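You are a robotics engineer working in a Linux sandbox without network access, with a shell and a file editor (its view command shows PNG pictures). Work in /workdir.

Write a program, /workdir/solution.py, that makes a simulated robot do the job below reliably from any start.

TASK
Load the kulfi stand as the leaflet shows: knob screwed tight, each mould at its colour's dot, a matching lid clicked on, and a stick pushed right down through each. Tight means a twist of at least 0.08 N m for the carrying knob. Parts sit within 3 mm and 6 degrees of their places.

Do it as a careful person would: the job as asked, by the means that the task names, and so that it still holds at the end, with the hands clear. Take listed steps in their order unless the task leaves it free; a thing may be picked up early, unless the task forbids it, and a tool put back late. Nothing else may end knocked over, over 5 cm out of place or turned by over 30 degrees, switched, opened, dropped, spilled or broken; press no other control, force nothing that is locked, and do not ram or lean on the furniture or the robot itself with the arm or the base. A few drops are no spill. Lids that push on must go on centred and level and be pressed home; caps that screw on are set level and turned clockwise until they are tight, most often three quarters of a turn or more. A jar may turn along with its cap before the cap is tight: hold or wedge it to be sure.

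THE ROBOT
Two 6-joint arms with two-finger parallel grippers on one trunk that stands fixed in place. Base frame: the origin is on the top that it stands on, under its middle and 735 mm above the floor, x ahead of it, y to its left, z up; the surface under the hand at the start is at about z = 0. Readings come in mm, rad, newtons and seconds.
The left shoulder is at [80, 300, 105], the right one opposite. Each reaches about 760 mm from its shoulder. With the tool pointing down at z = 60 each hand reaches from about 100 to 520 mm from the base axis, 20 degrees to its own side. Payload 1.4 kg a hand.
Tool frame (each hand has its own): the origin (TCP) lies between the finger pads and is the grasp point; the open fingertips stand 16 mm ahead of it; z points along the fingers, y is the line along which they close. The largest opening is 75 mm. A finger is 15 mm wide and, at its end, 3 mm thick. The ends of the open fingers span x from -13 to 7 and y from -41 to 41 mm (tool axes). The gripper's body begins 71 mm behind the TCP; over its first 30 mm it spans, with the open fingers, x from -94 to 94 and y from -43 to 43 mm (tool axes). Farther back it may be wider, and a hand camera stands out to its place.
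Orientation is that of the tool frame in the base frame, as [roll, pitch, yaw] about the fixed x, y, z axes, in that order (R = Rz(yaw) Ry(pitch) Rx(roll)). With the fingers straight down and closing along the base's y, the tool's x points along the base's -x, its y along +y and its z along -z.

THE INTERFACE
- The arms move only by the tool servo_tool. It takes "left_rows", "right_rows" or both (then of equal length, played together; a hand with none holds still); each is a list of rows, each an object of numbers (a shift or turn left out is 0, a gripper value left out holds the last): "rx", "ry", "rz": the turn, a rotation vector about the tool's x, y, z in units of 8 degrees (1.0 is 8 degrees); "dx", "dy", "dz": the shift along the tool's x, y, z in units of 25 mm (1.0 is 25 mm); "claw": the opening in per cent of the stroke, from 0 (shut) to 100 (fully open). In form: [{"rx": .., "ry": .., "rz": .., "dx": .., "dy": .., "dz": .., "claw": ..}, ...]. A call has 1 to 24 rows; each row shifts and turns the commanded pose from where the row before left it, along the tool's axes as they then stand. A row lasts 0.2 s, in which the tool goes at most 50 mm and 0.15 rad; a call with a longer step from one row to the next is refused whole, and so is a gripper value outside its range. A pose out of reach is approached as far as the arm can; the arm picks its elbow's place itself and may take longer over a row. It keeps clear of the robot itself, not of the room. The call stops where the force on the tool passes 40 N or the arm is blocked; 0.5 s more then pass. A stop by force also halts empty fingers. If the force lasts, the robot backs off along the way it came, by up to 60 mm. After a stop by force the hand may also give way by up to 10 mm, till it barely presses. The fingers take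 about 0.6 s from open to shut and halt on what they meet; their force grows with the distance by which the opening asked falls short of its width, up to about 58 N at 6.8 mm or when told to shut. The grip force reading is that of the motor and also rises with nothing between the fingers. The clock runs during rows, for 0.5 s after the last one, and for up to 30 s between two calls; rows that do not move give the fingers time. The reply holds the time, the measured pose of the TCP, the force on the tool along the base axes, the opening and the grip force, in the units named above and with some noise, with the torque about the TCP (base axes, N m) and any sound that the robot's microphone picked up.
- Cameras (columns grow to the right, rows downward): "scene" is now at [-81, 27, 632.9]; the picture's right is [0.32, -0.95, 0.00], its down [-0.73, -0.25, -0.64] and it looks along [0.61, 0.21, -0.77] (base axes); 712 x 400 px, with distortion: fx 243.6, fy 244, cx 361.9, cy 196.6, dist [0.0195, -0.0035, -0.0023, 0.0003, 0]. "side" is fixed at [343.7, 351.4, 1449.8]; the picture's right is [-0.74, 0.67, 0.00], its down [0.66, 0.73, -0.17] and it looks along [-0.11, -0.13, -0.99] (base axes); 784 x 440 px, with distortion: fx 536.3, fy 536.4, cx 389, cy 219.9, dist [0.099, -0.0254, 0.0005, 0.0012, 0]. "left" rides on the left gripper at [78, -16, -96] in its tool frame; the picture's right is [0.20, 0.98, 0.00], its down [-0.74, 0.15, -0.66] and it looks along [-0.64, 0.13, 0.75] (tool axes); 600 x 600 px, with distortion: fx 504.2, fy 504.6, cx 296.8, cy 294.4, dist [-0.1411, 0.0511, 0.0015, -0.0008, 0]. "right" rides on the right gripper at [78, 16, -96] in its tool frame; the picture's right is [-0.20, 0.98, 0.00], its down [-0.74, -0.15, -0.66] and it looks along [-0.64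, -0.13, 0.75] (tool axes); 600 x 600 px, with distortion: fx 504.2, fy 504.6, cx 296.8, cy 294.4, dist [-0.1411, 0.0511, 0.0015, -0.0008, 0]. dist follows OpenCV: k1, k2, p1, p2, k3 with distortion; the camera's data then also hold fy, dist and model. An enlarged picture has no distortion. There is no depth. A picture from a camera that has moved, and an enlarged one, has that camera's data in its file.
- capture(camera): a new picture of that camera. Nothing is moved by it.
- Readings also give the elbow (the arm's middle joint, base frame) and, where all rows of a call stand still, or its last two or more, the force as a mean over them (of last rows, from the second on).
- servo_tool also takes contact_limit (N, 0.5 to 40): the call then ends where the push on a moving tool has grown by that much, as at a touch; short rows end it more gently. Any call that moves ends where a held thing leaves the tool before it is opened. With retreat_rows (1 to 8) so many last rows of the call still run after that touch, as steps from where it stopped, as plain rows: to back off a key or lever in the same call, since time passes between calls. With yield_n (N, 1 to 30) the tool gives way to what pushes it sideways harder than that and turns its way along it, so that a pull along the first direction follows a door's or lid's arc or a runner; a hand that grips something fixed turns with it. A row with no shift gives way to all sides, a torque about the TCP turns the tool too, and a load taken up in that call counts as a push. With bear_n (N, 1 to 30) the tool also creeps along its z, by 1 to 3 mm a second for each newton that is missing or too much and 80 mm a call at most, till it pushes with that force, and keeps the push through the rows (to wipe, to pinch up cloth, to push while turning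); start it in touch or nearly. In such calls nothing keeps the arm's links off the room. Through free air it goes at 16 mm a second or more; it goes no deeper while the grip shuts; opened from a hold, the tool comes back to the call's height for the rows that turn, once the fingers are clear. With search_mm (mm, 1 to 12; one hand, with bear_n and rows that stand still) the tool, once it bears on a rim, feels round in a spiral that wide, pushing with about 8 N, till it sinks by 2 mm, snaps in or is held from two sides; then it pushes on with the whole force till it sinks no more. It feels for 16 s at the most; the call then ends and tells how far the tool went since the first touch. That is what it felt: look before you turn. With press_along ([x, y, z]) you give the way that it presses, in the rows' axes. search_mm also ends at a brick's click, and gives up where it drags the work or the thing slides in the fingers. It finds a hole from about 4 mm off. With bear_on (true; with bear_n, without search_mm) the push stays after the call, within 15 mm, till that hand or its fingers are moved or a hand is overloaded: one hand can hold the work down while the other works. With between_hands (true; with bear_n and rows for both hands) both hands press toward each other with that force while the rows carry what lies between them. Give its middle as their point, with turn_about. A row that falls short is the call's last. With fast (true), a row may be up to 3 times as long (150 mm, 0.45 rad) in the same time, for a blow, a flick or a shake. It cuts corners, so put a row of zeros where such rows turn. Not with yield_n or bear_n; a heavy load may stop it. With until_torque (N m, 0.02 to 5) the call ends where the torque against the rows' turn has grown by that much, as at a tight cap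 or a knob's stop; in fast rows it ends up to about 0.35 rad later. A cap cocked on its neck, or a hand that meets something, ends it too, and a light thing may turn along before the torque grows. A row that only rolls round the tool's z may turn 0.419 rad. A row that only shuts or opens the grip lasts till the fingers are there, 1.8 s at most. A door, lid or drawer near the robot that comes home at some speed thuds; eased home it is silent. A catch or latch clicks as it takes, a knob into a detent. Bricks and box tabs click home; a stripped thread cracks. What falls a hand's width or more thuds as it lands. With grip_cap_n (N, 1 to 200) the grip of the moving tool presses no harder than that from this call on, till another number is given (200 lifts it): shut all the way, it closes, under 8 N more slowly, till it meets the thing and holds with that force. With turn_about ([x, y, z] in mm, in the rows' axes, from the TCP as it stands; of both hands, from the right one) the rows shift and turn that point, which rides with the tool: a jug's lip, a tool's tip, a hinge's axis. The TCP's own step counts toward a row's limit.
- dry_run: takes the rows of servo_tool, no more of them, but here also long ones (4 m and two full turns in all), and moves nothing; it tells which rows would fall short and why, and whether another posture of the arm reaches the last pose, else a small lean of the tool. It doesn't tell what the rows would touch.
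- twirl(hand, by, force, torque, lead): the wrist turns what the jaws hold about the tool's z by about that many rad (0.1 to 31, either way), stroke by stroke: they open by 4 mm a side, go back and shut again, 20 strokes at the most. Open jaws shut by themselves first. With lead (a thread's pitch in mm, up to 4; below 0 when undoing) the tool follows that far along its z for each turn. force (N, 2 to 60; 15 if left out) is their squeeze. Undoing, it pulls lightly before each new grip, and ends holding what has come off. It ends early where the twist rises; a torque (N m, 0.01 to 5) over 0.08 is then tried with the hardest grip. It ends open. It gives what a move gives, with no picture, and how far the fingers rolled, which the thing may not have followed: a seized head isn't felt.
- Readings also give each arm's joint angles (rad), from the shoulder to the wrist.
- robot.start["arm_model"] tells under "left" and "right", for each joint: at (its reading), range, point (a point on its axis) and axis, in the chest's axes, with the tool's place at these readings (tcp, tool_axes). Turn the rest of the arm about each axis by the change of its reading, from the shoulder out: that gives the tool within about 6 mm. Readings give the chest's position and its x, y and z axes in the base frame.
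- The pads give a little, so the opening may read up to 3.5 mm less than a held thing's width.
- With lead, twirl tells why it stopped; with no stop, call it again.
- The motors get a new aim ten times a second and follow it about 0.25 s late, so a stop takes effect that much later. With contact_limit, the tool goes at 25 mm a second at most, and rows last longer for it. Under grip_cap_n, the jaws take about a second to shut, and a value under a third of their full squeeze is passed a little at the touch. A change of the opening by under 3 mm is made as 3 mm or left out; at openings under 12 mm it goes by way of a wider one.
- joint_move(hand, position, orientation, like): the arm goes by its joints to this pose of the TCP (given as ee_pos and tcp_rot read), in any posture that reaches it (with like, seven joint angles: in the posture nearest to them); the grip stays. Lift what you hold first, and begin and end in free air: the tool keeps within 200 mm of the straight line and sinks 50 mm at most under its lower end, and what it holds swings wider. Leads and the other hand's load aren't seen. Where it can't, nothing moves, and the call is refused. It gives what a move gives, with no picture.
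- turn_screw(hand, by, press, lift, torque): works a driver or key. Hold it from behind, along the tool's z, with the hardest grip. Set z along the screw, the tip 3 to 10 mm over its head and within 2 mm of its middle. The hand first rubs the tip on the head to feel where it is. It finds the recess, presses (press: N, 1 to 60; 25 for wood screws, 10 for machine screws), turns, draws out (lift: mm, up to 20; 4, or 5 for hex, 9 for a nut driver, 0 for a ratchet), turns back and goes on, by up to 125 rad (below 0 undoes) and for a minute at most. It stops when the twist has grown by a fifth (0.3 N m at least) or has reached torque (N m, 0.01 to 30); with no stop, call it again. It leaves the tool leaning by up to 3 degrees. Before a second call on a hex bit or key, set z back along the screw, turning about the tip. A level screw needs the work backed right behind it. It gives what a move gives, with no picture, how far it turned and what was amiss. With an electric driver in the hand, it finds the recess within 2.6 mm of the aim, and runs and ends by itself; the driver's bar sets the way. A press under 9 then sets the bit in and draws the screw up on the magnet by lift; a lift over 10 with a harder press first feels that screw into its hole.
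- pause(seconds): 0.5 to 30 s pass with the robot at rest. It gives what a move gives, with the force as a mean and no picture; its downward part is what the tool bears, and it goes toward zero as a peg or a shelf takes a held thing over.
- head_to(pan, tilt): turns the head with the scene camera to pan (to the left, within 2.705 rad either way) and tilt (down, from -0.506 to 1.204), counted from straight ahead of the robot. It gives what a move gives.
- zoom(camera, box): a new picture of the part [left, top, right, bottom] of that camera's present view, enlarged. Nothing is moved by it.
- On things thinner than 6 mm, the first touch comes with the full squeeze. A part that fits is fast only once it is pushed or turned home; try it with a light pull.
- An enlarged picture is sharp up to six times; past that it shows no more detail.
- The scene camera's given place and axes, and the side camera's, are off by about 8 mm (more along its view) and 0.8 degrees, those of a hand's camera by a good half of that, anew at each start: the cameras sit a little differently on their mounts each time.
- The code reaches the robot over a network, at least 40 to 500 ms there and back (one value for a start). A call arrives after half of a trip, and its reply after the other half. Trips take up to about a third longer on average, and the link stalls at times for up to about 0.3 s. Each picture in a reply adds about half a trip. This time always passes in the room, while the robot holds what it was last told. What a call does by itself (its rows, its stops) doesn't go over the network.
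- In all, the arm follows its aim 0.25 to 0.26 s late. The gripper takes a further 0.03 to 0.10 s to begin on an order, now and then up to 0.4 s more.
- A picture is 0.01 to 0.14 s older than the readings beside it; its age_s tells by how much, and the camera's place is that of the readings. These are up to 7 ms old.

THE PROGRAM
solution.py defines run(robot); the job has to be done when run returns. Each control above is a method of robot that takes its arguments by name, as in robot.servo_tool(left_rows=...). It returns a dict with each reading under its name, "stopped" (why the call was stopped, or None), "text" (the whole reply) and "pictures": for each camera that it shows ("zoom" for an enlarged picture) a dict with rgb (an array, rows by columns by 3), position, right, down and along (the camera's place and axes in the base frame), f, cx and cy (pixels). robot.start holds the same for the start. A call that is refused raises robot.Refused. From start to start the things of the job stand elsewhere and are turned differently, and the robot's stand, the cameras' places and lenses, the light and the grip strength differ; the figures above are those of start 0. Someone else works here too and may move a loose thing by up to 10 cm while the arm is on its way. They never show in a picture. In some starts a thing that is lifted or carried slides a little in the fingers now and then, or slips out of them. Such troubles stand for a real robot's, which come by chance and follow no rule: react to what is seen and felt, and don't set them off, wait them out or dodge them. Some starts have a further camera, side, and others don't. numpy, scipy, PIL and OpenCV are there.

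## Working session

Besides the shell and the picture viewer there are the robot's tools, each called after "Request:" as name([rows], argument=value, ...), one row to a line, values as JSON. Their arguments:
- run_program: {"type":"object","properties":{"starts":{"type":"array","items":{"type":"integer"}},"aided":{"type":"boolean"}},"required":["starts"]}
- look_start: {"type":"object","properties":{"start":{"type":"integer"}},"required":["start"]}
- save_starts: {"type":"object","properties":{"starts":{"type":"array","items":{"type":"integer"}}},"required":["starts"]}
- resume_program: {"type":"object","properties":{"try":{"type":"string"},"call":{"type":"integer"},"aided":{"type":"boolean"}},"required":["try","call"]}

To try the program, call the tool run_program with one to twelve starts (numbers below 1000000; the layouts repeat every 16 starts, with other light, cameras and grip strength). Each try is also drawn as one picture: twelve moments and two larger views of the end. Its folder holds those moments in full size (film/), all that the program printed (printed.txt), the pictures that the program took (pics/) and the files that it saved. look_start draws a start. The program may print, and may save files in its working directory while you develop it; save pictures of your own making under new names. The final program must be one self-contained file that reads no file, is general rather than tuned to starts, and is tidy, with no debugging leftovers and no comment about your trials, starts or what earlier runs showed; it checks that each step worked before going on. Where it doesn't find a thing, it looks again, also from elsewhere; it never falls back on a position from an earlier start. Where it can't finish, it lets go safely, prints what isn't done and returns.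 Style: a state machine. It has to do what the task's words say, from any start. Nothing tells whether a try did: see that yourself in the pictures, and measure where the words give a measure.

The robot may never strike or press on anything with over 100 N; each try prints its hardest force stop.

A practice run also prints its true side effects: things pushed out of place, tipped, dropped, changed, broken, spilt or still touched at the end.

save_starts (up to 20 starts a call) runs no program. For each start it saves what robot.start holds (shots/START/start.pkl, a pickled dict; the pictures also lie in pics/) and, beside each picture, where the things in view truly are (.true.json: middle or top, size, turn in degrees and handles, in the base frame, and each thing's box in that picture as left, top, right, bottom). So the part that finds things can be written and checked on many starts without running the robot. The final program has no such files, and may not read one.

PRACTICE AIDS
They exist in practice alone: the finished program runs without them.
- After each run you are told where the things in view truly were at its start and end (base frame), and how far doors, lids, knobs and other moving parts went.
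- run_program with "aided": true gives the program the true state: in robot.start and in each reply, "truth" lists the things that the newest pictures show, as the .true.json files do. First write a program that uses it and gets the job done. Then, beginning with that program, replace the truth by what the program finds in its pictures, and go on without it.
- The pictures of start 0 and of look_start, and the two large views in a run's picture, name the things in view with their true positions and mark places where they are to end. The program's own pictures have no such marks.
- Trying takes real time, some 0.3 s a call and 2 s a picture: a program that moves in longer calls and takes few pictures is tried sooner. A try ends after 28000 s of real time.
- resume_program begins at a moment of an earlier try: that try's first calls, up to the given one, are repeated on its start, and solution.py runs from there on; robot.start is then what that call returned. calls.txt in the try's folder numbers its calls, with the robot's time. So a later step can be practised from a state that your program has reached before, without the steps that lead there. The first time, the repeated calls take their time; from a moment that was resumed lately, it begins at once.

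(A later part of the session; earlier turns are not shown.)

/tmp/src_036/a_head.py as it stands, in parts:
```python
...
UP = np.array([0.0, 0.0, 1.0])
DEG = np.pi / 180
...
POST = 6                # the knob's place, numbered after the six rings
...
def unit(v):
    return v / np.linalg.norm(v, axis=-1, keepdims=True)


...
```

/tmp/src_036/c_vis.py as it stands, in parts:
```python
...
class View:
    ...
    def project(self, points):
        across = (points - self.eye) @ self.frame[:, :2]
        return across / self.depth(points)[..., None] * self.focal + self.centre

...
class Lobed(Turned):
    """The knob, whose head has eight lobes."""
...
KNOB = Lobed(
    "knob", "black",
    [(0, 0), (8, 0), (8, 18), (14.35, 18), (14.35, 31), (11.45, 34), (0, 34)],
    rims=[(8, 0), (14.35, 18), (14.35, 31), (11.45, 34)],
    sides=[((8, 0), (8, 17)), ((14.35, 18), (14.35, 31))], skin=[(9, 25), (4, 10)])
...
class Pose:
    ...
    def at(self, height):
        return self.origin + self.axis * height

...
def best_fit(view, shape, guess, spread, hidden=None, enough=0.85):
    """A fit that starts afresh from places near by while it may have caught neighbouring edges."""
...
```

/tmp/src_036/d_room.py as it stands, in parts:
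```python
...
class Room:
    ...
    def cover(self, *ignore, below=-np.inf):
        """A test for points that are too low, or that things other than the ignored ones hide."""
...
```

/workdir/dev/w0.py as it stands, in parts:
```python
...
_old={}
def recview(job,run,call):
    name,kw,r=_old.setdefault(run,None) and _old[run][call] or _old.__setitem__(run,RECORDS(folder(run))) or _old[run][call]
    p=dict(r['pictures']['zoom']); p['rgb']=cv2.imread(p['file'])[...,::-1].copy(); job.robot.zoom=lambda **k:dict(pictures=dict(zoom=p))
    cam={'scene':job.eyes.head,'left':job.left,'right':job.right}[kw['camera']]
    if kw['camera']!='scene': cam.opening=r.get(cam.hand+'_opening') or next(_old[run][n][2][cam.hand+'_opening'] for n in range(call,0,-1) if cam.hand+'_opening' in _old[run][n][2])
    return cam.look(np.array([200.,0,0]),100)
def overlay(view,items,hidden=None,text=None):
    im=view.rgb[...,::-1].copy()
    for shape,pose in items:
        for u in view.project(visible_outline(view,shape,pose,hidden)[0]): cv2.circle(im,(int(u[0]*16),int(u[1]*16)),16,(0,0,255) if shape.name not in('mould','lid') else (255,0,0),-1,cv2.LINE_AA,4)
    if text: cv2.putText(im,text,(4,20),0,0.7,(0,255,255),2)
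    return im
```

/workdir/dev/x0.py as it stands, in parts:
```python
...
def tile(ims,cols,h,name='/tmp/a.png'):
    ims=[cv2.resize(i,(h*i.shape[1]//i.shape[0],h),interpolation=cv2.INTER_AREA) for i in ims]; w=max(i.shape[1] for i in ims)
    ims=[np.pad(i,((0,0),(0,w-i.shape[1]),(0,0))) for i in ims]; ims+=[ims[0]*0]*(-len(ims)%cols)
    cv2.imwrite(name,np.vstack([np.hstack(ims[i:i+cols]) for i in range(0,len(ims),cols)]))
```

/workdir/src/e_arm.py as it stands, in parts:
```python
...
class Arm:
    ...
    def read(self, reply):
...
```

Request:
run_program(starts=[146,147,148,149,150,151,152,153], aided=true)

```text
start 146: the program ran to its end; ended at 168 s after 108 calls; force stops 0; side effects: ks handle is still touched; picture: runs/038_start146/film.png
truly, at the start (base frame, mm): pista kulfi mould middle [262.0, 442.0, 57.0], turned -90.0 degrees; bamboo stick middle [208.0, -335.0, 70.0], turned -90.0 degrees; mango kulfi mould middle [188.0, 361.0, 57.0], turned -90.0 degrees; bamboo stick middle [278.0, -335.0, 70.0], turned -90.0 degrees; rose kulfi mould middle [337.0, 442.0, 57.0], turned -90.0 degrees; bamboo stick middle [348.0, -335.0, 70.0], turned -90.0 degrees; pista kulfi mould middle [338.0, 362.0, 57.0], turned -90.0 degrees; bamboo stick middle [228.0, -385.0, 70.0], turned -90.0 degrees; mango kulfi mould middle [187.0, 441.0, 57.0], turned -90.0 degrees; bamboo stick middle [298.0, -385.0, 70.0], turned -90.0 degrees; rose kulfi mould middle [263.0, 362.0, 57.0], turned -90.0 degrees; carrying knob middle [373.0, -70.0, 29.0], turned -90.0 degrees; mould lid middle [264.0, 187.0, 21.0], turned -90.0 degrees; mould lid middle [342.0, 272.0, 21.0], turned -90.0 degrees; mould lid middle [184.0, 271.0, 21.0],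 turned -90.0 degrees; mould lid middle [343.0, 187.0, 21.0], turned -90.0 degrees
truly, at the end (base frame, mm): pista kulfi mould middle [262.0, 442.0, 57.0], turned -90.0 degrees; bamboo stick middle [208.0, -335.0, 70.0], turned -90.0 degrees; mango kulfi mould middle [188.0, 361.0, 57.0], turned -90.0 degrees; bamboo stick middle [278.0, -335.0, 70.0], turned -90.0 degrees; rose kulfi mould middle [337.0, 442.0, 57.0], turned -90.0 degrees; bamboo stick middle [348.0, -335.0, 70.0], turned -90.0 degrees; pista kulfi mould middle [338.0, 362.0, 57.0], turned -90.0 degrees; bamboo stick middle [228.0, -385.0, 70.0], turned -90.0 degrees; mango kulfi mould middle [187.0, 441.0, 57.0], turned -90.0 degrees; bamboo stick middle [298.0, -385.0, 70.0], turned -90.0 degrees; rose kulfi mould middle [263.0, 362.0, 57.0], turned -90.0 degrees; bamboo stick middle [368.0, -385.0, 70.0], turned -90.0 degrees; carrying knob middle [283.0, -190.0, 153.0], turned -97.0 degrees; mould lid middle [264.0, 187.0, 21.0], turned -90.0 degrees; mould lid middle [342.0, 272.0, 21.0], turned -90.0 degrees; mould lid middle [184.0, 271.0, 21.0], turned -90.0 degrees

start 147: the program ran to its end; ended at 144 s after 105 calls; force stops 0; side effects: ks handle is still touched; picture: runs/038_start147/film.png
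truly, at the start (base frame, mm): pista kulfi mould middle [288.0, 455.0, 57.0], turned -90.0 degrees; bamboo stick middle [208.0, -335.0, 70.0], turned -90.0 degrees; mango kulfi mould middle [213.0, 375.0, 57.0], turned -90.0 degrees; bamboo stick middle [278.0, -335.0, 70.0], turned -90.0 degrees; rose kulfi mould middle [363.0, 455.0, 57.0], turned -90.0 degrees; bamboo stick middle [348.0, -335.0, 70.0], turned -90.0 degrees; pista kulfi mould middle [363.0, 375.0, 57.0], turned -90.0 degrees; bamboo stick middle [228.0, -385.0, 70.0], turned -90.0 degrees; mango kulfi mould middle [213.0, 455.0, 57.0], turned -90.0 degrees; bamboo stick middle [298.0, -385.0, 70.0], turned -90.0 degrees; rose kulfi mould middle [288.0, 375.0, 57.0], turned -90.0 degrees; bamboo stick middle [368.0, -385.0, 70.0], turned -90.0 degrees; carrying knob middle [373.0, -70.0, 29.0], turned -90.0 degrees; mould lid middle [297.0, 146.0, 18.0], turned 88.0 degrees; mould lid middle [367.0, 285.0, 21.0], turned -90.0 degrees; mould lid middle [186.0, 299.0, 21.0], turned 162.0 degrees
truly, at the end (base frame, mm): pista kulfi mould middle [288.0, 455.0, 57.0], turned -90.0 degrees; bamboo stick middle [208.0, -335.0, 70.0], turned -90.0 degrees; mango kulfi mould middle [213.0, 375.0, 57.0], turned -90.0 degrees; bamboo stick middle [278.0, -335.0, 70.0], turned -90.0 degrees; rose kulfi mould middle [363.0, 455.0, 57.0], turned -90.0 degrees; bamboo stick middle [348.0, -335.0, 70.0], turned -90.0 degrees; pista kulfi mould middle [363.0, 375.0, 57.0], turned -90.0 degrees; bamboo stick middle [228.0, -385.0, 70.0], turned -90.0 degrees; mango kulfi mould middle [213.0, 455.0, 57.0], turned -90.0 degrees; bamboo stick middle [298.0, -385.0, 70.0], turned -90.0 degrees; rose kulfi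 mould middle [288.0, 375.0, 57.0], turned -90.0 degrees; bamboo stick middle [368.0, -385.0, 70.0], turned -90.0 degrees; carrying knob middle [283.0, -190.0, 153.0], turned -143.0 degrees; mould lid middle [297.0, 146.0, 18.0], turned 88.0 degrees; mould lid middle [367.0, 285.0, 21.0], turned -90.0 degrees; mould lid middle [186.0, 299.0, 21.0], turned 162.0 degrees

start 148: the program ran to its end; ended at 287 s after 161 calls; force stops 0; side effects: ks handle is still touched; picture: runs/038_start148/film.png
truly, at the start (base frame, mm): pista kulfi mould middle [288.0, 455.0, 57.0], turned -90.0 degrees; bamboo stick middle [208.0, -335.0, 70.0], turned -90.0 degrees; mango kulfi mould middle [213.0, 375.0, 57.0], turned -90.0 degrees; bamboo stick middle [278.0, -335.0, 70.0], turned -90.0 degrees; rose kulfi mould middle [363.0, 455.0, 57.0], turned -90.0 degrees; bamboo stick middle [348.0, -335.0, 70.0], turned -90.0 degrees; pista kulfi mould middle [363.0, 375.0, 57.0], turned -90.0 degrees; bamboo stick middle [228.0, -385.0, 70.0], turned -90.0 degrees; mango kulfi mould middle [213.0, 455.0, 57.0], turned -90.0 degrees; bamboo stick middle [298.0, -385.0, 70.0], turned -90.0 degrees; rose kulfi mould middle [288.0, 375.0, 57.0], turned -90.0 degrees; bamboo stick middle [368.0, -385.0, 70.0], turned -90.0 degrees; carrying knob middle [373.0, -70.0, 29.0], turned -90.0 degrees; mould lid middle [289.0, 189.0, 21.0], turned -144.0 degrees; mould lid middle [367.0, 285.0, 21.0], turned -90.0 degrees; mould lid middle [198.0, 231.0, 21.0], turned 135.0 degrees
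truly, at the end (base frame, mm): pista kulfi mould middle [288.0, 455.0, 57.0], turned -90.0 degrees; bamboo stick middle [208.0, -335.0, 70.0], turned -90.0 degrees; mango kulfi mould middle [213.0, 375.0, 57.0], turned -90.0 degrees; bamboo stick middle [278.0, -335.0, 70.0], turned -90.0 degrees; rose kulfi mould middle [363.0, 455.0, 57.0], turned -90.0 degrees; bamboo stick middle [348.0, -335.0, 70.0], turned -90.0 degrees; pista kulfi mould middle [363.0, 375.0, 57.0], turned -90.0 degrees; bamboo stick middle [228.0, -385.0, 70.0], turned -90.0 degrees; mango kulfi mould middle [213.0, 455.0, 57.0], turned -90.0 degrees; bamboo stick middle [298.0, -385.0, 70.0], turned -90.0 degrees; rose kulfi mould middle [288.0, 375.0, 57.0], turned -90.0 degrees; bamboo stick middle [368.0, -385.0, 70.0], turned -90.0 degrees; carrying knob middle [283.0, -190.0, 153.0], turned 27.0 degrees; mould lid middle [289.0, 189.0, 21.0], turned -144.0 degrees; mould lid middle [367.0, 285.0, 21.0], turned -90.0 degrees; mould lid middle [198.0, 231.0, 21.0], turned 135.0 degrees
insert: the knob did not go in

start 149: the program ran to its end; ended at 148 s after 110 calls; force stops 0; side effects: ks handle is still touched; picture: runs/038_start149/film.png
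truly, at the start (base frame, mm): pista kulfi mould middle [257.0, 451.0, 57.0], turned -88.0 degrees; bamboo stick middle [208.0, -335.0, 70.0], turned -90.0 degrees; mango kulfi mould middle [185.0, 369.0, 57.0], turned -88.0 degrees; bamboo stick middle [278.0, -335.0, 70.0], turned -90.0 degrees; rose kulfi mould middle [332.0, 453.0, 57.0], turned -88.0 degrees; bamboo stick middle [348.0, -335.0, 70.0], turned -90.0 degrees; pista kulfi mould middle [335.0, 373.0, 57.0], turned -88.0 degrees; bamboo stick middle [228.0, -385.0, 70.0], turned -90.0 degrees; mango kulfi mould middle [182.0, 449.0, 57.0], turned -88.0 degrees; bamboo stick middle [298.0, -385.0, 70.0], turned -90.0 degrees; rose kulfi mould middle [260.0, 371.0, 57.0], turned -88.0 degrees; bamboo stick middle [368.0, -385.0, 70.0], turned -90.0 degrees; carrying knob middle [373.0, -70.0, 29.0], turned -90.0 degrees; mould lid middle [247.0, 144.0, 19.0], turned -71.0 degrees; mould lid middle [342.0, 283.0, 21.0], turned -88.0 degrees; mould lid middle [184.0, 279.0, 21.0], turned -88.0 degrees
truly, at the end (base frame, mm): pista kulfi mould middle [257.0, 451.0, 57.0], turned -88.0 degrees; bamboo stick middle [208.0, -335.0, 70.0], turned -90.0 degrees; mango kulfi mould middle [185.0, 369.0, 57.0], turned -88.0 degrees; bamboo stick middle [278.0, -335.0, 70.0], turned -90.0 degrees; rose kulfi mould middle [332.0, 453.0, 57.0], turned -88.0 degrees; bamboo stick middle [348.0, -335.0, 70.0], turned -90.0 degrees; pista kulfi mould middle [335.0, 373.0, 57.0], turned -88.0 degrees; bamboo stick middle [228.0, -385.0, 70.0], turned -90.0 degrees; mango kulfi mould middle [182.0, 449.0, 57.0], turned -88.0 degrees; bamboo stick middle [298.0, -385.0, 70.0], turned -90.0 degrees; rose kulfi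 mould middle [260.0, 371.0, 57.0], turned -88.0 degrees; bamboo stick middle [368.0, -385.0, 70.0], turned -90.0 degrees; carrying knob middle [283.0, -190.0, 153.0], turned -105.0 degrees; mould lid middle [247.0, 144.0, 19.0], turned -71.0 degrees; mould lid middle [342.0, 283.0, 21.0], turned -88.0 degrees; mould lid middle [184.0, 279.0, 21.0], turned -88.0 degrees

start 150: the program ran to its end; ended at 150 s after 110 calls; force stops 0; side effects: ks handle is still touched; picture: runs/038_start150/film.png
truly, at the start (base frame, mm): pista kulfi mould middle [238.0, 505.0, 57.0], turned -90.0 degrees; bamboo stick middle [158.0, -285.0, 70.0], turned -90.0 degrees; mango kulfi mould middle [163.0, 425.0, 57.0], turned -90.0 degrees; bamboo stick middle [228.0, -285.0, 70.0], turned -90.0 degrees; rose kulfi mould middle [313.0, 505.0, 57.0], turned -90.0 degrees; bamboo stick middle [298.0, -285.0, 70.0], turned -90.0 degrees; pista kulfi mould middle [313.0, 425.0, 57.0], turned -90.0 degrees; bamboo stick middle [178.0, -335.0, 70.0], turned -90.0 degrees; mango kulfi mould middle [163.0, 505.0, 57.0], turned -90.0 degrees; bamboo stick middle [248.0, -335.0, 70.0], turned -90.0 degrees; rose kulfi mould middle [238.0, 425.0, 57.0], turned -90.0 degrees; bamboo stick middle [318.0, -335.0, 70.0], turned -90.0 degrees; carrying knob middle [323.0, -20.0, 29.0], turned -90.0 degrees; mould lid middle [272.0, 241.0, 21.0], turned -179.0 degrees; mould lid middle [317.0, 335.0, 21.0], turned -90.0 degrees; mould lid middle [159.0, 335.0, 21.0], turned -90.0 degrees
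truly, at the end (base frame, mm): pista kulfi mould middle [238.0, 505.0, 57.0], turned -90.0 degrees; bamboo stick middle [158.0, -285.0, 70.0], turned -90.0 degrees; mango kulfi mould middle [163.0, 425.0, 57.0], turned -90.0 degrees; bamboo stick middle [228.0, -285.0, 70.0], turned -90.0 degrees; rose kulfi mould middle [313.0, 505.0, 57.0], turned -90.0 degrees; bamboo stick middle [298.0, -285.0, 70.0], turned -90.0 degrees; pista kulfi mould middle [313.0, 425.0, 57.0], turned -90.0 degrees; bamboo stick middle [178.0, -335.0, 70.0], turned -90.0 degrees; mango kulfi mould middle [163.0, 505.0, 57.0], turned -90.0 degrees; bamboo stick middle [248.0, -335.0, 70.0], turned -90.0 degrees; rose kulfi mould middle [238.0, 425.0, 57.0], turned -90.0 degrees; bamboo stick middle [318.0, -335.0, 70.0], turned -90.0 degrees; carrying knob middle [233.0, -140.0, 153.0], turned -90.0 degrees; mould lid middle [272.0, 241.0, 21.0], turned -179.0 degrees; mould lid middle [317.0, 335.0, 21.0], turned -90.0 degrees; mould lid middle [159.0, 335.0, 21.0], turned -90.0 degrees

start 151: the program ran to its end; ended at 164 s after 107 calls; force stops 0; side effects: ks handle is still touched; picture: runs/038_start151/film.png
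truly, at the start (base frame, mm): pista kulfi mould middle [280.0, 454.0, 57.0], turned -90.0 degrees; bamboo stick middle [208.0, -335.0, 70.0], turned -90.0 degrees; mango kulfi mould middle [205.0, 375.0, 57.0], turned -90.0 degrees; bamboo stick middle [278.0, -335.0, 70.0], turned -90.0 degrees; rose kulfi mould middle [355.0, 454.0, 57.0], turned -90.0 degrees; bamboo stick middle [348.0, -335.0, 70.0], turned -90.0 degrees; pista kulfi mould middle [355.0, 374.0, 57.0], turned -90.0 degrees; bamboo stick middle [228.0, -385.0, 70.0], turned -90.0 degrees; mango kulfi mould middle [205.0, 455.0, 57.0], turned -90.0 degrees; bamboo stick middle [298.0, -385.0, 70.0], turned -90.0 degrees; rose kulfi mould middle [280.0, 374.0, 57.0], turned -90.0 degrees; bamboo stick middle [368.0, -385.0, 70.0], turned -90.0 degrees; carrying knob middle [373.0, -70.0, 29.0], turned -90.0 degrees; mould lid middle [279.0, 199.0, 21.0], turned -90.0 degrees; mould lid middle [358.0, 284.0, 21.0], turned -90.0 degrees; mould lid middle [200.0, 285.0, 21.0], turned -90.0 degrees
truly, at the end (base frame, mm): pista kulfi mould middle [280.0, 454.0, 57.0], turned -90.0 degrees; bamboo stick middle [208.0, -335.0, 70.0], turned -90.0 degrees; mango kulfi mould middle [205.0, 375.0, 57.0], turned -90.0 degrees; bamboo stick middle [278.0, -335.0, 70.0], turned -90.0 degrees; rose kulfi mould middle [355.0, 454.0, 57.0], turned -90.0 degrees; bamboo stick middle [348.0, -335.0, 70.0], turned -90.0 degrees; pista kulfi mould middle [355.0, 374.0, 57.0], turned -90.0 degrees; bamboo stick middle [228.0, -385.0, 70.0], turned -90.0 degrees; mango kulfi mould middle [205.0, 455.0, 57.0], turned -90.0 degrees; bamboo stick middle [298.0, -385.0, 70.0], turned -90.0 degrees; rose kulfi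 mould middle [280.0, 374.0, 57.0], turned -90.0 degrees; bamboo stick middle [368.0, -385.0, 70.0], turned -90.0 degrees; carrying knob middle [283.0, -190.0, 153.0], turned -144.0 degrees; mould lid middle [279.0, 199.0, 21.0], turned -90.0 degrees; mould lid middle [358.0, 284.0, 21.0], turned -90.0 degrees; mould lid middle [200.0, 285.0, 21.0], turned -90.0 degrees

start 152: the program ran to its end; ended at 155 s after 103 calls; force stops 0; side effects: ks handle is still touched; picture: runs/038_start152/film.png
truly, at the start (base frame, mm): pista kulfi mould middle [284.0, 495.0, 57.0], turned -90.0 degrees; bamboo stick middle [208.0, -285.0, 70.0], turned -90.0 degrees; mango kulfi mould middle [209.0, 414.0, 57.0], turned -90.0 degrees; bamboo stick middle [278.0, -285.0, 70.0], turned -90.0 degrees; rose kulfi mould middle [359.0, 496.0, 57.0], turned -90.0 degrees; bamboo stick middle [348.0, -285.0, 70.0], turned -90.0 degrees; pista kulfi mould middle [359.0, 416.0, 57.0], turned -90.0 degrees; bamboo stick middle [228.0, -335.0, 70.0], turned -90.0 degrees; mango kulfi mould middle [209.0, 494.0, 57.0], turned -90.0 degrees; bamboo stick middle [298.0, -335.0, 70.0], turned -90.0 degrees; rose kulfi mould middle [284.0, 415.0, 57.0], turned -90.0 degrees; bamboo stick middle [368.0, -335.0, 70.0], turned -90.0 degrees; carrying knob middle [373.0, -20.0, 29.0], turned -90.0 degrees; mould lid middle [293.0, 211.0, 21.0], turned 173.0 degrees; mould lid middle [364.0, 326.0, 21.0], turned -90.0 degrees; mould lid middle [163.0, 338.0, 19.0], turned -71.0 degrees
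truly, at the end (base frame, mm): pista kulfi mould middle [284.0, 495.0, 57.0], turned -90.0 degrees; bamboo stick middle [208.0, -285.0, 70.0], turned -90.0 degrees; mango kulfi mould middle [209.0, 414.0, 57.0], turned -90.0 degrees; bamboo stick middle [278.0, -285.0, 70.0], turned -90.0 degrees; rose kulfi mould middle [359.0, 496.0, 57.0], turned -90.0 degrees; bamboo stick middle [348.0, -285.0, 70.0], turned -90.0 degrees; pista kulfi mould middle [359.0, 416.0, 57.0], turned -90.0 degrees; bamboo stick middle [228.0, -335.0, 70.0], turned -90.0 degrees; mango kulfi mould middle [209.0, 494.0, 57.0], turned -90.0 degrees; bamboo stick middle [298.0, -335.0, 70.0], turned -90.0 degrees; rose kulfi mould middle [284.0, 415.0, 57.0], turned -90.0 degrees; bamboo stick middle [368.0, -335.0, 70.0], turned -90.0 degrees; carrying knob middle [283.0, -140.0, 154.0], turned -45.0 degrees; mould lid middle [293.0, 211.0, 21.0], turned 173.0 degrees; mould lid middle [364.0, 326.0, 21.0], turned -90.0 degrees; mould lid middle [163.0, 338.0, 19.0], turned -71.0 degrees

start 153: the program ran to its end; ended at 148 s after 104 calls; force stops 0; side effects: ks handle is still touched; picture: runs/038_start153/film.png
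truly, at the start (base frame, mm): pista kulfi mould middle [288.0, 455.0, 57.0], turned -90.0 degrees; bamboo stick middle [208.0, -335.0, 70.0], turned -90.0 degrees; mango kulfi mould middle [213.0, 375.0, 57.0], turned -90.0 degrees; bamboo stick middle [278.0, -335.0, 70.0], turned -90.0 degrees; rose kulfi mould middle [363.0, 455.0, 57.0], turned -90.0 degrees; bamboo stick middle [348.0, -335.0, 70.0], turned -90.0 degrees; pista kulfi mould middle [363.0, 375.0, 57.0], turned -90.0 degrees; bamboo stick middle [228.0, -385.0, 70.0], turned -90.0 degrees; mango kulfi mould middle [127.0, 433.0, 16.0], turned 115.0 degrees; bamboo stick middle [298.0, -385.0, 70.0], turned -90.0 degrees; rose kulfi mould middle [288.0, 375.0, 57.0], turned -90.0 degrees; bamboo stick middle [368.0, -385.0, 70.0], turned -90.0 degrees; carrying knob middle [373.0, -70.0, 29.0], turned -90.0 degrees; mould lid middle [288.0, 200.0, 21.0], turned -90.0 degrees; mould lid middle [363.0, 307.0, 21.0], turned 80.0 degrees; mould lid middle [209.0, 285.0, 21.0], turned -90.0 degrees
truly, at the end (base frame, mm): pista kulfi mould middle [288.0, 455.0, 57.0], turned -90.0 degrees; bamboo stick middle [208.0, -335.0, 70.0], turned -90.0 degrees; mango kulfi mould middle [213.0, 375.0, 57.0], turned -90.0 degrees; bamboo stick middle [278.0, -335.0, 70.0], turned -90.0 degrees; rose kulfi mould middle [363.0, 455.0, 57.0], turned -90.0 degrees; bamboo stick middle [348.0, -335.0, 70.0], turned -90.0 degrees; pista kulfi mould middle [363.0, 375.0, 57.0], turned -90.0 degrees; bamboo stick middle [228.0, -385.0, 70.0], turned -90.0 degrees; mango kulfi mould middle [127.0, 433.0, 16.0], turned 115.0 degrees; bamboo stick middle [298.0, -385.0, 70.0], turned -90.0 degrees; rose kulfi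 mould middle [288.0, 375.0, 57.0], turned -90.0 degrees; bamboo stick middle [368.0, -385.0, 70.0], turned -90.0 degrees; carrying knob middle [283.0, -190.0, 153.0], turned -105.0 degrees; mould lid middle [288.0, 200.0, 21.0], turned -90.0 degrees; mould lid middle [363.0, 307.0, 21.0], turned 80.0 degrees; mould lid middle [209.0, 285.0, 21.0], turned -90.0 degrees
```

```bash
cd /workdir; for d in runs/038_*; do echo "== $d"; grep -E "centre [12]|pushed" $d/log.txt | sed -E 's/left_ee_pos.*//' | cut -c1-260 | head -14; done
```

```text
== runs/038_start146
108|168 centre 1 [-0.57 -0.56  5.63] 0.31
== runs/038_start147
105|144 centre 1 [-0.39 -0.19  5.3 ] 0.51
== runs/038_start148
98|154 centre 1 [-2.43 -1.61 10.2 ] 0.39
105|160 centre 1 [-1.37 -0.53 10.18] 0.33
107|180 pushed time: 179.5 
109|180 centre 2 [-3.73 -2.98 11.6 ] 2.51
116|187 centre 1 [-1.47  0.02 10.18] 0.23
118|206 pushed time: 205.5 
120|207 centre 2 [-5.57 -2.45 11.93] 1.19
127|213 centre 1 [-1.36 -0.27 10.16] 0.7
129|232 pushed time: 232.0 
131|233 centre 2 [-5.52 -3.15 11.94] 2.08
157|267 centre 1 [ 1.01 -0.36  8.77] 0.44
159|286 pushed time: 285.8 
161|287 centre 2 [1.53 0.53 5.38] 0.63
== runs/038_start149
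110|148 centre 1 [-0.63 -0.29  5.59] 0.44
== runs/038_start150
110|150 centre 1 [ 0.33 -1.23  5.25] 0.37
== runs/038_start151
100|158 centre 1 [-2.4   1.28 10.73] 0.28
107|164 centre 1 [1.   0.72 5.89] 0.46
== runs/038_start152
99|135 centre 1 [-0.52  0.35  8.96] 1.24
101|154 pushed time: 153.8 
103|155 centre 2 [-0.47  1.1   7.04] 0.56
== runs/038_start153
104|147 centre 1 [-0.43  0.47  5.72] 0.31
```

```bash
cd /workdir; grep -n "^KNOB\b\|^KNOB =" -A8 src/*.py | head -40; grep -n "^class Shape" -A62 src/c_vis.py
```

```text
src/c_vis.py:275:KNOB = Lobed(
src/c_vis.py-276-    "knob", "black",
src/c_vis.py-277-    [(0, 0), (8, 0), (8, 18), (14.35, 18), (14.35, 31), (11.45, 34), (0, 34)],
src/c_vis.py-278-    rims=[(8, 0), (14.35, 18), (14.35, 31), (11.45, 34)],
src/c_vis.py-279-    sides=[((8, 0), (8, 17)), ((14.35, 18), (14.35, 31))], skin=[(9, 25), (4, 10)])
src/c_vis.py-280-STICK = Turned(
src/c_vis.py-281-    "stick", "wood",
src/c_vis.py-282-    [(0, 0), (2.2, 0), (3.5, 2.5), (3.5, 112.5), (2.2, 115), (0, 115)],
src/c_vis.py-283-    rims=[(2.2, 0), (2.2, 115)],
```

```bash
cd /workdir; cat dev/k2.py; cat dev/x0.py; grep -n "def register" -A42 src/g_look.py;  grep -n "def measure" -A32 src/g_look.py
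```

```text
exec(open('/workdir/dev/x0.py').read())
import json
def picview(job,run,n):
    f=f'{folder(run)}/pics/{n:03d}_zoom'; j=json.load(open(f+'.json')); j=j.get('camera',j) if isinstance(j.get('camera'),dict) else j
    p={k:(np.array(v) if isinstance(v,list) else v) for k,v in j.items()}; p['rgb']=cv2.imread(f+'.png')[...,::-1].copy()
    job.robot.zoom=lambda **k:dict(pictures=dict(zoom=p))
    return p
if __name__=='__main__':
  job=at('037_start208',93); arm=job.right; hands=job.hands; room=job.room; part=arm.load
  grip=arm.grip; print(grip); arm.hold=grip.hold; ims=[]
  for n in [113,116,118,121,123,125,127,130,134,136,138,140,143,145,147,151,154,156,162,173,175]:
    picview(job,'036_start208',n); v=arm.look(np.zeros(3),100); tool=Pose(*arm.pose)
    part.pose=Pose(tool.world(arm.hold.origin),tool.frame@arm.hold.frame)
    if n not in (113,116,162,173): v=job.eyes.register(arm,part.pose.at(17))
    hands.inspect(arm,v)
    print(n,'tcp',arm.pose[0].round(1),'hold',arm.hold.at(grip.height).round(2),(arm.hold.axis/DEG).round(1),'sup %.2f'%part.pose.support,'centre',room.seat(KNOB,POST).local(part.pose.origin).round(2),'stand',room.stand.origin.round(1))
    im=overlay(v,[(KNOB,part.pose),(STAND,room.stand)],None,str(n)); c=v.project(part.pose.at(12)).astype(int); r=int(32*v.focal/v.depth(part.pose.at(12)))
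    ims.append(cv2.resize(np.clip((im[max(c[1]-r,0):c[1]+r,max(c[0]-r,0):c[0]+r]/255.)**0.6*255,0,255).astype(np.uint8),(400,400)))
  tile(ims[:8],4,400)
exec(open('/workdir/dev/w0.py').read())
def drilljob(run):
    n=[l.split('|')[0] for l in open(folder(run)+'/log.txt') if 'DRILL snap' in l][0]; return at(run,int(n))
def mkview(job,d):
    v=View(dict(rgb=cv2.imdecode(d['rgb'],1),f=d['f'],cx=d['c'][0],cy=d['c'][1]),d['eye'],d['frame'],np.ones(3))
    if d['hand']:
        arm=getattr(job,d['hand']); tool=Pose(*arm.chain.forward(d['state']+arm.errors[:6])); lens=arm.lens(arm.errors).origin
        v.hides=lambda p:behind_fingers(tool.local(p),lens,d['opening'])
    return v
def drill(run): return [(int(f[-6:-4]),pickle.load(open(f,'rb'))) for f in sorted(glob.glob(folder(run)+'/drill/*.pkl'))]
def tile(ims,cols,h,name='/tmp/a.png'):
    ims=[cv2.resize(i,(h*i.shape[1]//i.shape[0],h),interpolation=cv2.INTER_AREA) for i in ims]; w=max(i.shape[1] for i in ims)
    ims=[np.pad(i,((0,0),(0,w-i.shape[1]),(0,0))) for i in ims]; ims+=[ims[0]*0]*(-len(ims)%cols)
    cv2.imwrite(name,np.vstack([np.hstack(ims[i:i+cols]) for i in range(0,len(ims),cols)]))
40:    def register(self, arm, point, size=170):
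41-        """Measure the stand with all that is fitted in it from where the hand is now; returns the view.
42-
43-        The joints have some play, so only what one picture shows is exactly placed against each other.
44-        The parts have some play in the stand too, so each is then fitted by itself.
45-        """
46-        room, view = self.room, arm.look(point, size)
47-        things = [(STAND, STAND, room.stand)] + [(part, part.shape, part.pose) for part in room.parts if part.done]
48-        lines = {thing: visible_outline(view, shape, pose, room.cover(thing)) for thing, shape, pose in things}
49-        pieces = {thing: Lines([line], line[0].mean(0)) for thing, line in lines.items() if len(line[0]) > 20}
50-        sizes = np.array([len(piece.points) for piece in pieces.values()])
51-        best = 0.0, None, None
52-        for yaw in (0, -4, 4, -8, 8, -12, -16, -20, -25):
53-            if best[0] < (0.55 if abs(yaw) < 5 else 0.45):
54-                rotation = turn(UP * yaw * DEG)
55-                guess = Pose(room.stand.origin - rotation @ room.stand.origin, rotation)
56-                spread = (2.5, 1.5, 0.05 * DEG, 0.4 * DEG)
57-                whole = best_fit(view, Lines(lines.values(), point), guess, spread, enough=0.6)
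58-                moves = {}
59-                for thing, piece in pieces.items():
60-                    spread = (1, 0.4, (0.05 if thing is STAND else 0.3) * DEG, 0.1 * DEG)
61-                    moves[thing] = best_fit(view, piece, whole, spread, enough=0.6)
62-                support = sizes @ [move.support for move in moves.values()] / (sizes.sum() + 20)
63-                support -= 0.008 * angle_between(whole.frame, np.eye(3)) / DEG
64-                best = max(best, (support, whole, moves), key=lambda found: found[0])
65-        support, whole, moves = best
66-        DEV['reg'] = support, whole and whole.support  #dev
67-        if support < 0.33:
68-            raise Trouble("the stand is not as it was")
69-        SHOW(view, [(Lines(lines.values(), point), whole)], f'register {support:.2f} yaw {whole.frame[1, 0] / DEG:.2f}', None, upright((0, 0, 0)))  #dev
70-        moves = {thing: move for thing, move in moves.items() if move.support > min(0.5, support)}
71-        rest = [move.world(pieces[thing].points) - whole.world(pieces[thing].points) for thing, move in moves.items()]
72-        room.shift_stand(replace(whole, origin=whole.origin + np.vstack(rest).mean(0)), moves)
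73-        return view
74-
75-    def relocate(self):
76-        """Look from the head whether the stand has been moved."""
77-        room = self.room
78-        view = self.head.look(room.stand.origin, 420)
79-        pose = self.stand_in(view, room.stand.origin, 130)
80-        if pose and (gap(pose.origin, room.stand.origin) > 6 or angle_between(pose.frame, room.stand.frame) > 5 * DEG):
81-            rotation = turn(UP * np.arctan2(*(pose.frame @ room.stand.frame.T)[1::-1, 0]))
82-            room.shift_stand(Pose((pose.origin - rotation @ room.stand.origin) * [1, 1, 0], rotation))
128:    def measure(self, view, part, radius, spread, sinks=(0,)):
129-        """The part's pose if the view shows it within radius of its place, or lower by one of sinks."""
130-        guess = part.pose
131-        hidden = self.cover(part.shape, guess, part)
132-        places = np.vstack([grid_around(guess.origin - UP * sink, radius, 2.0) for sink in sinks])
133-        scores = scan(view, view.mask(part.shape.colour), part.shape, guess.frame, places, hidden)
134-
135-        def fitted(start):
136-            """A merit and a pose; a stick keeps its place along its length unless one of its ends shows."""
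137-            found = best_fit(view, part.shape, start, spread, hidden)
138-            if part.shape is STICK and not self.shows_end(view, found, part):
139-                return found.support - 0.15, replace(found, origin=found.at((guess.origin - found.origin) @ found.axis))
140-            return found.support, found
141-
142-        (merit, pose), lead = fitted(guess), places[scores.argmax()]
143-        if scores.max() > 0.1 and merit < 0.93 and np.linalg.norm(lead - pose.origin) > 2:
144-            pose = max((merit, pose), fitted(Pose(lead, guess.frame)), key=lambda pair: pair[0])[1]
145-        colour = self.colour(view, part.shape, pose)
146-        faint = any(arm.load is part for arm in self.arms) or part.shape is STICK and fallen(pose)
147-        enough = 0.4 if faint else 0.5
148-        good = pose.support > enough if colour == part.colour else pose.support > 0.75 and colour is None
149-        SHOW(view, [(part.shape, pose)], f'{part} {good}', hidden, guess)  #dev
150-        return pose if good else None
151-
152-    def in_sight(self, view, part, share=0.85):
153-        points = part.pose.world(part.shape.hull)
154-        points = points[part.pose.local(points)[:, 2] > part.shape.height - 30]
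155-        return (view.shows(points) & ~self.room.cover(part)(points, view.eye)).mean() > share
156-
157-    def review(self, view, shapes, radius):
158-        """Measure the loose parts that the view should show, and return those that it does."""
159-        seen = []
160-        for part in self.room.parts:
```

```bash
cd /workdir; cp /tmp/src_036/h_hand.py /tmp/src_036/e_arm.py src/; cat dev/w0.py; sed -n '/^class Lobed/,/^class [A-KM-Z]/p' src/c_vis.py | head -50; grep -n "STATE screw" -B4 runs/035_start134/log.txt | cut -c1-160; ls runs/035_start134/snaps | head -20; ls runs/035_start134
```

```text
# at(run, call): Job restored from a snapshot, with the current src; recview(job, run, call): a recorded view
import sys,os; sys.path[:0]=['/workdir','/workdir/dev']
import build; exec(compile(build.text(),'sol','exec'))
from mont import mont
os.makedirs('/tmp/w',exist_ok=True); os.chdir('/tmp/w')
def LOG(*a): pass
def folder(run): return sorted(glob.glob(f'/workdir/runs/{run}*'))[0]
def at(run,call):
    D=LOAD(folder(run),call)
    class R: Refused=RuntimeError
    rb=R(); rb.start=D['start']; job=Job(rb); RESTORE(job,D); return job
_old={}
def recview(job,run,call):
    name,kw,r=_old.setdefault(run,None) and _old[run][call] or _old.__setitem__(run,RECORDS(folder(run))) or _old[run][call]
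    p=dict(r['pictures']['zoom']); p['rgb']=cv2.imread(p['file'])[...,::-1].copy(); job.robot.zoom=lambda **k:dict(pictures=dict(zoom=p))
    cam={'scene':job.eyes.head,'left':job.left,'right':job.right}[kw['camera']]
    if kw['camera']!='scene': cam.opening=r.get(cam.hand+'_opening') or next(_old[run][n][2][cam.hand+'_opening'] for n in range(call,0,-1) if cam.hand+'_opening' in _old[run][n][2])
    return cam.look(np.array([200.,0,0]),100)
def overlay(view,items,hidden=None,text=None):
    im=view.rgb[...,::-1].copy()
    for shape,pose in items:
        for u in view.project(visible_outline(view,shape,pose,hidden)[0]): cv2.circle(im,(int(u[0]*16),int(u[1]*16)),16,(0,0,255) if shape.name not in('mould','lid') else (255,0,0),-1,cv2.LINE_AA,4)
    if text: cv2.putText(im,text,(4,20),0,0.7,(0,255,255),2)
    return im
class Lobed(Turned):
    """The knob, whose head has eight lobes."""

    spins = (0.0, 15 * DEG, 30 * DEG)

    def bulge(self, points):
        wave = np.cos(8 * np.arctan2(points[..., 1:2], points[..., :1])) * (points[..., 2:] > 17.5)
        return 1 + wave * [0.049, 0.049, 0]


class Lines:
    """A shape whose outline is the same from all sides."""

    name = "lines"  #dev
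    spins = (0.0,)

    def __init__(self, lines, middle=(0, 0, 0)):
        self.points, self.tangents = (np.vstack(part) for part in zip(*lines))
        self.middle = np.array(middle, float)

    def outline(self, eye):
        return self.points, self.tangents


class Stand(Lines):
328-111|157 see knob True sup 0.84 [ 227.97 -140.84  136.6 ] lean 0.39 d [-0.34 -0.55 -0.33]
329-111|157 hold [-1.45 -0.21 -2.16] [ -0.21  -0.17 -57.3 ]
330-111|157 centre 1 [ 0.43 -0.13  5.84] 0.39
331-111|157 STATE choose rss 336 peak 354 cpu 33
332:111|157 STATE screw rss 336 peak 354 cpu 33
0.pkl
100.pkl
1006.pkl
1011.pkl
1012.pkl
1025.pkl
1038.pkl
1043.pkl
1044.pkl
1050.pkl
1051.pkl
111.pkl
14.pkl
244.pkl
245.pkl
277.pkl
291.pkl
296.pkl
297.pkl
328.pkl
calls.txt
film
film.png
log.txt
pics
printed.txt
rec.pkl
sight.pkl
snaps
solution.py
```

```bash
cd /workdir; cat > dev/k4.py <<'EOF'
exec(open('/workdir/dev/x0.py').read())
import re
def knob(r0=8,r1=14.35,r2=11.45,h0=18,h1=31,h2=34):
    return Lobed("knob","black",[(0,0),(r0,0),(r0,h0),(r1,h0),(r1,h1),(r2,h2),(0,h2)],rims=[(r0,0),(r1,h0),(r1,h1),(r2,h2)],sides=[((r0,0),(r0,h0-1)),((r1,h0),(r1,h1))],skin=[(9,25),(4,10)])
cases=[]
for d in sorted(glob.glob('/workdir/runs/03[045]_*')):
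    run=os.path.basename(d); n=[int(l.split('|')[0]) for l in open(d+'/log.txt') if 'STATE screw' in l][0]
    job=at(run,n); v=recview(job,run,n); _old.clear(); part=job.right.load
    seat=job.room.seat(KNOB,POST); cases.append((run,v,part.pose,seat,job.eyes.cover(KNOB,part.pose,part),job))
def ev(shape):
    out=[]
    for run,v,pose,seat,hid,job in cases:
        f=best_fit(v,shape,pose,(3,3,4*DEG),hid); los=unit((seat.origin-v.eye)*[1,1,0]); d=f.origin-seat.origin
        out.append([d@los,d@np.cross(UP,los),d[2],f.support])
    out=np.array(out); return out
for kw in [{},dict(r0=7.9,r1=14.25,r2=11.35),dict(r1=14.2),dict(r0=7.8),dict(r2=11.2),dict(h1=30.7),dict(h2=33.7),dict(h0=18.3),dict(h0=17.7)]:
    o=ev(knob(**kw)); print(kw,o.mean(0).round(3),o.std(0).round(2),flush=True)
tile([overlay(v,[(KNOB,pose)],hid)[max(int(c[1])-130,0):int(c[1])+130,max(int(c[0])-130,0):int(c[0])+130] for run,v,pose,seat,hid,job in cases[:6] for c in [v.project(pose.at(15))]],3,450)
EOF
time python3 dev/k4.py
```

```text
{} [ 0.7  -0.15  5.72  0.73] [0.25 0.12 0.41 0.05]
{'r0': 7.9, 'r1': 14.25, 'r2': 11.35} [ 0.32 -0.14  6.17  0.73] [0.26 0.12 0.41 0.05]
{'r1': 14.2} [ 0.45 -0.15  6.04  0.72] [0.25 0.12 0.42 0.05]
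{'r0': 7.8} [ 0.34 -0.13  5.92  0.74] [0.25 0.11 0.39 0.04]
{'r2': 11.2} [ 0.53 -0.12  6.16  0.73] [0.26 0.11 0.41 0.05]
{'h1': 30.7} [ 0.61 -0.14  5.83  0.73] [0.25 0.12 0.4  0.05]
{'h2': 33.7} [ 0.43 -0.14  6.13  0.73] [0.27 0.12 0.42 0.05]
{'h0': 18.3} [ 0.58 -0.15  5.83  0.73] [0.25 0.12 0.41 0.05]
{'h0': 17.7} [ 0.8  -0.15  5.64  0.73] [0.26 0.12 0.42 0.05]
real	0m22.226s
user	0m22.010s
sys	0m0.280s
```

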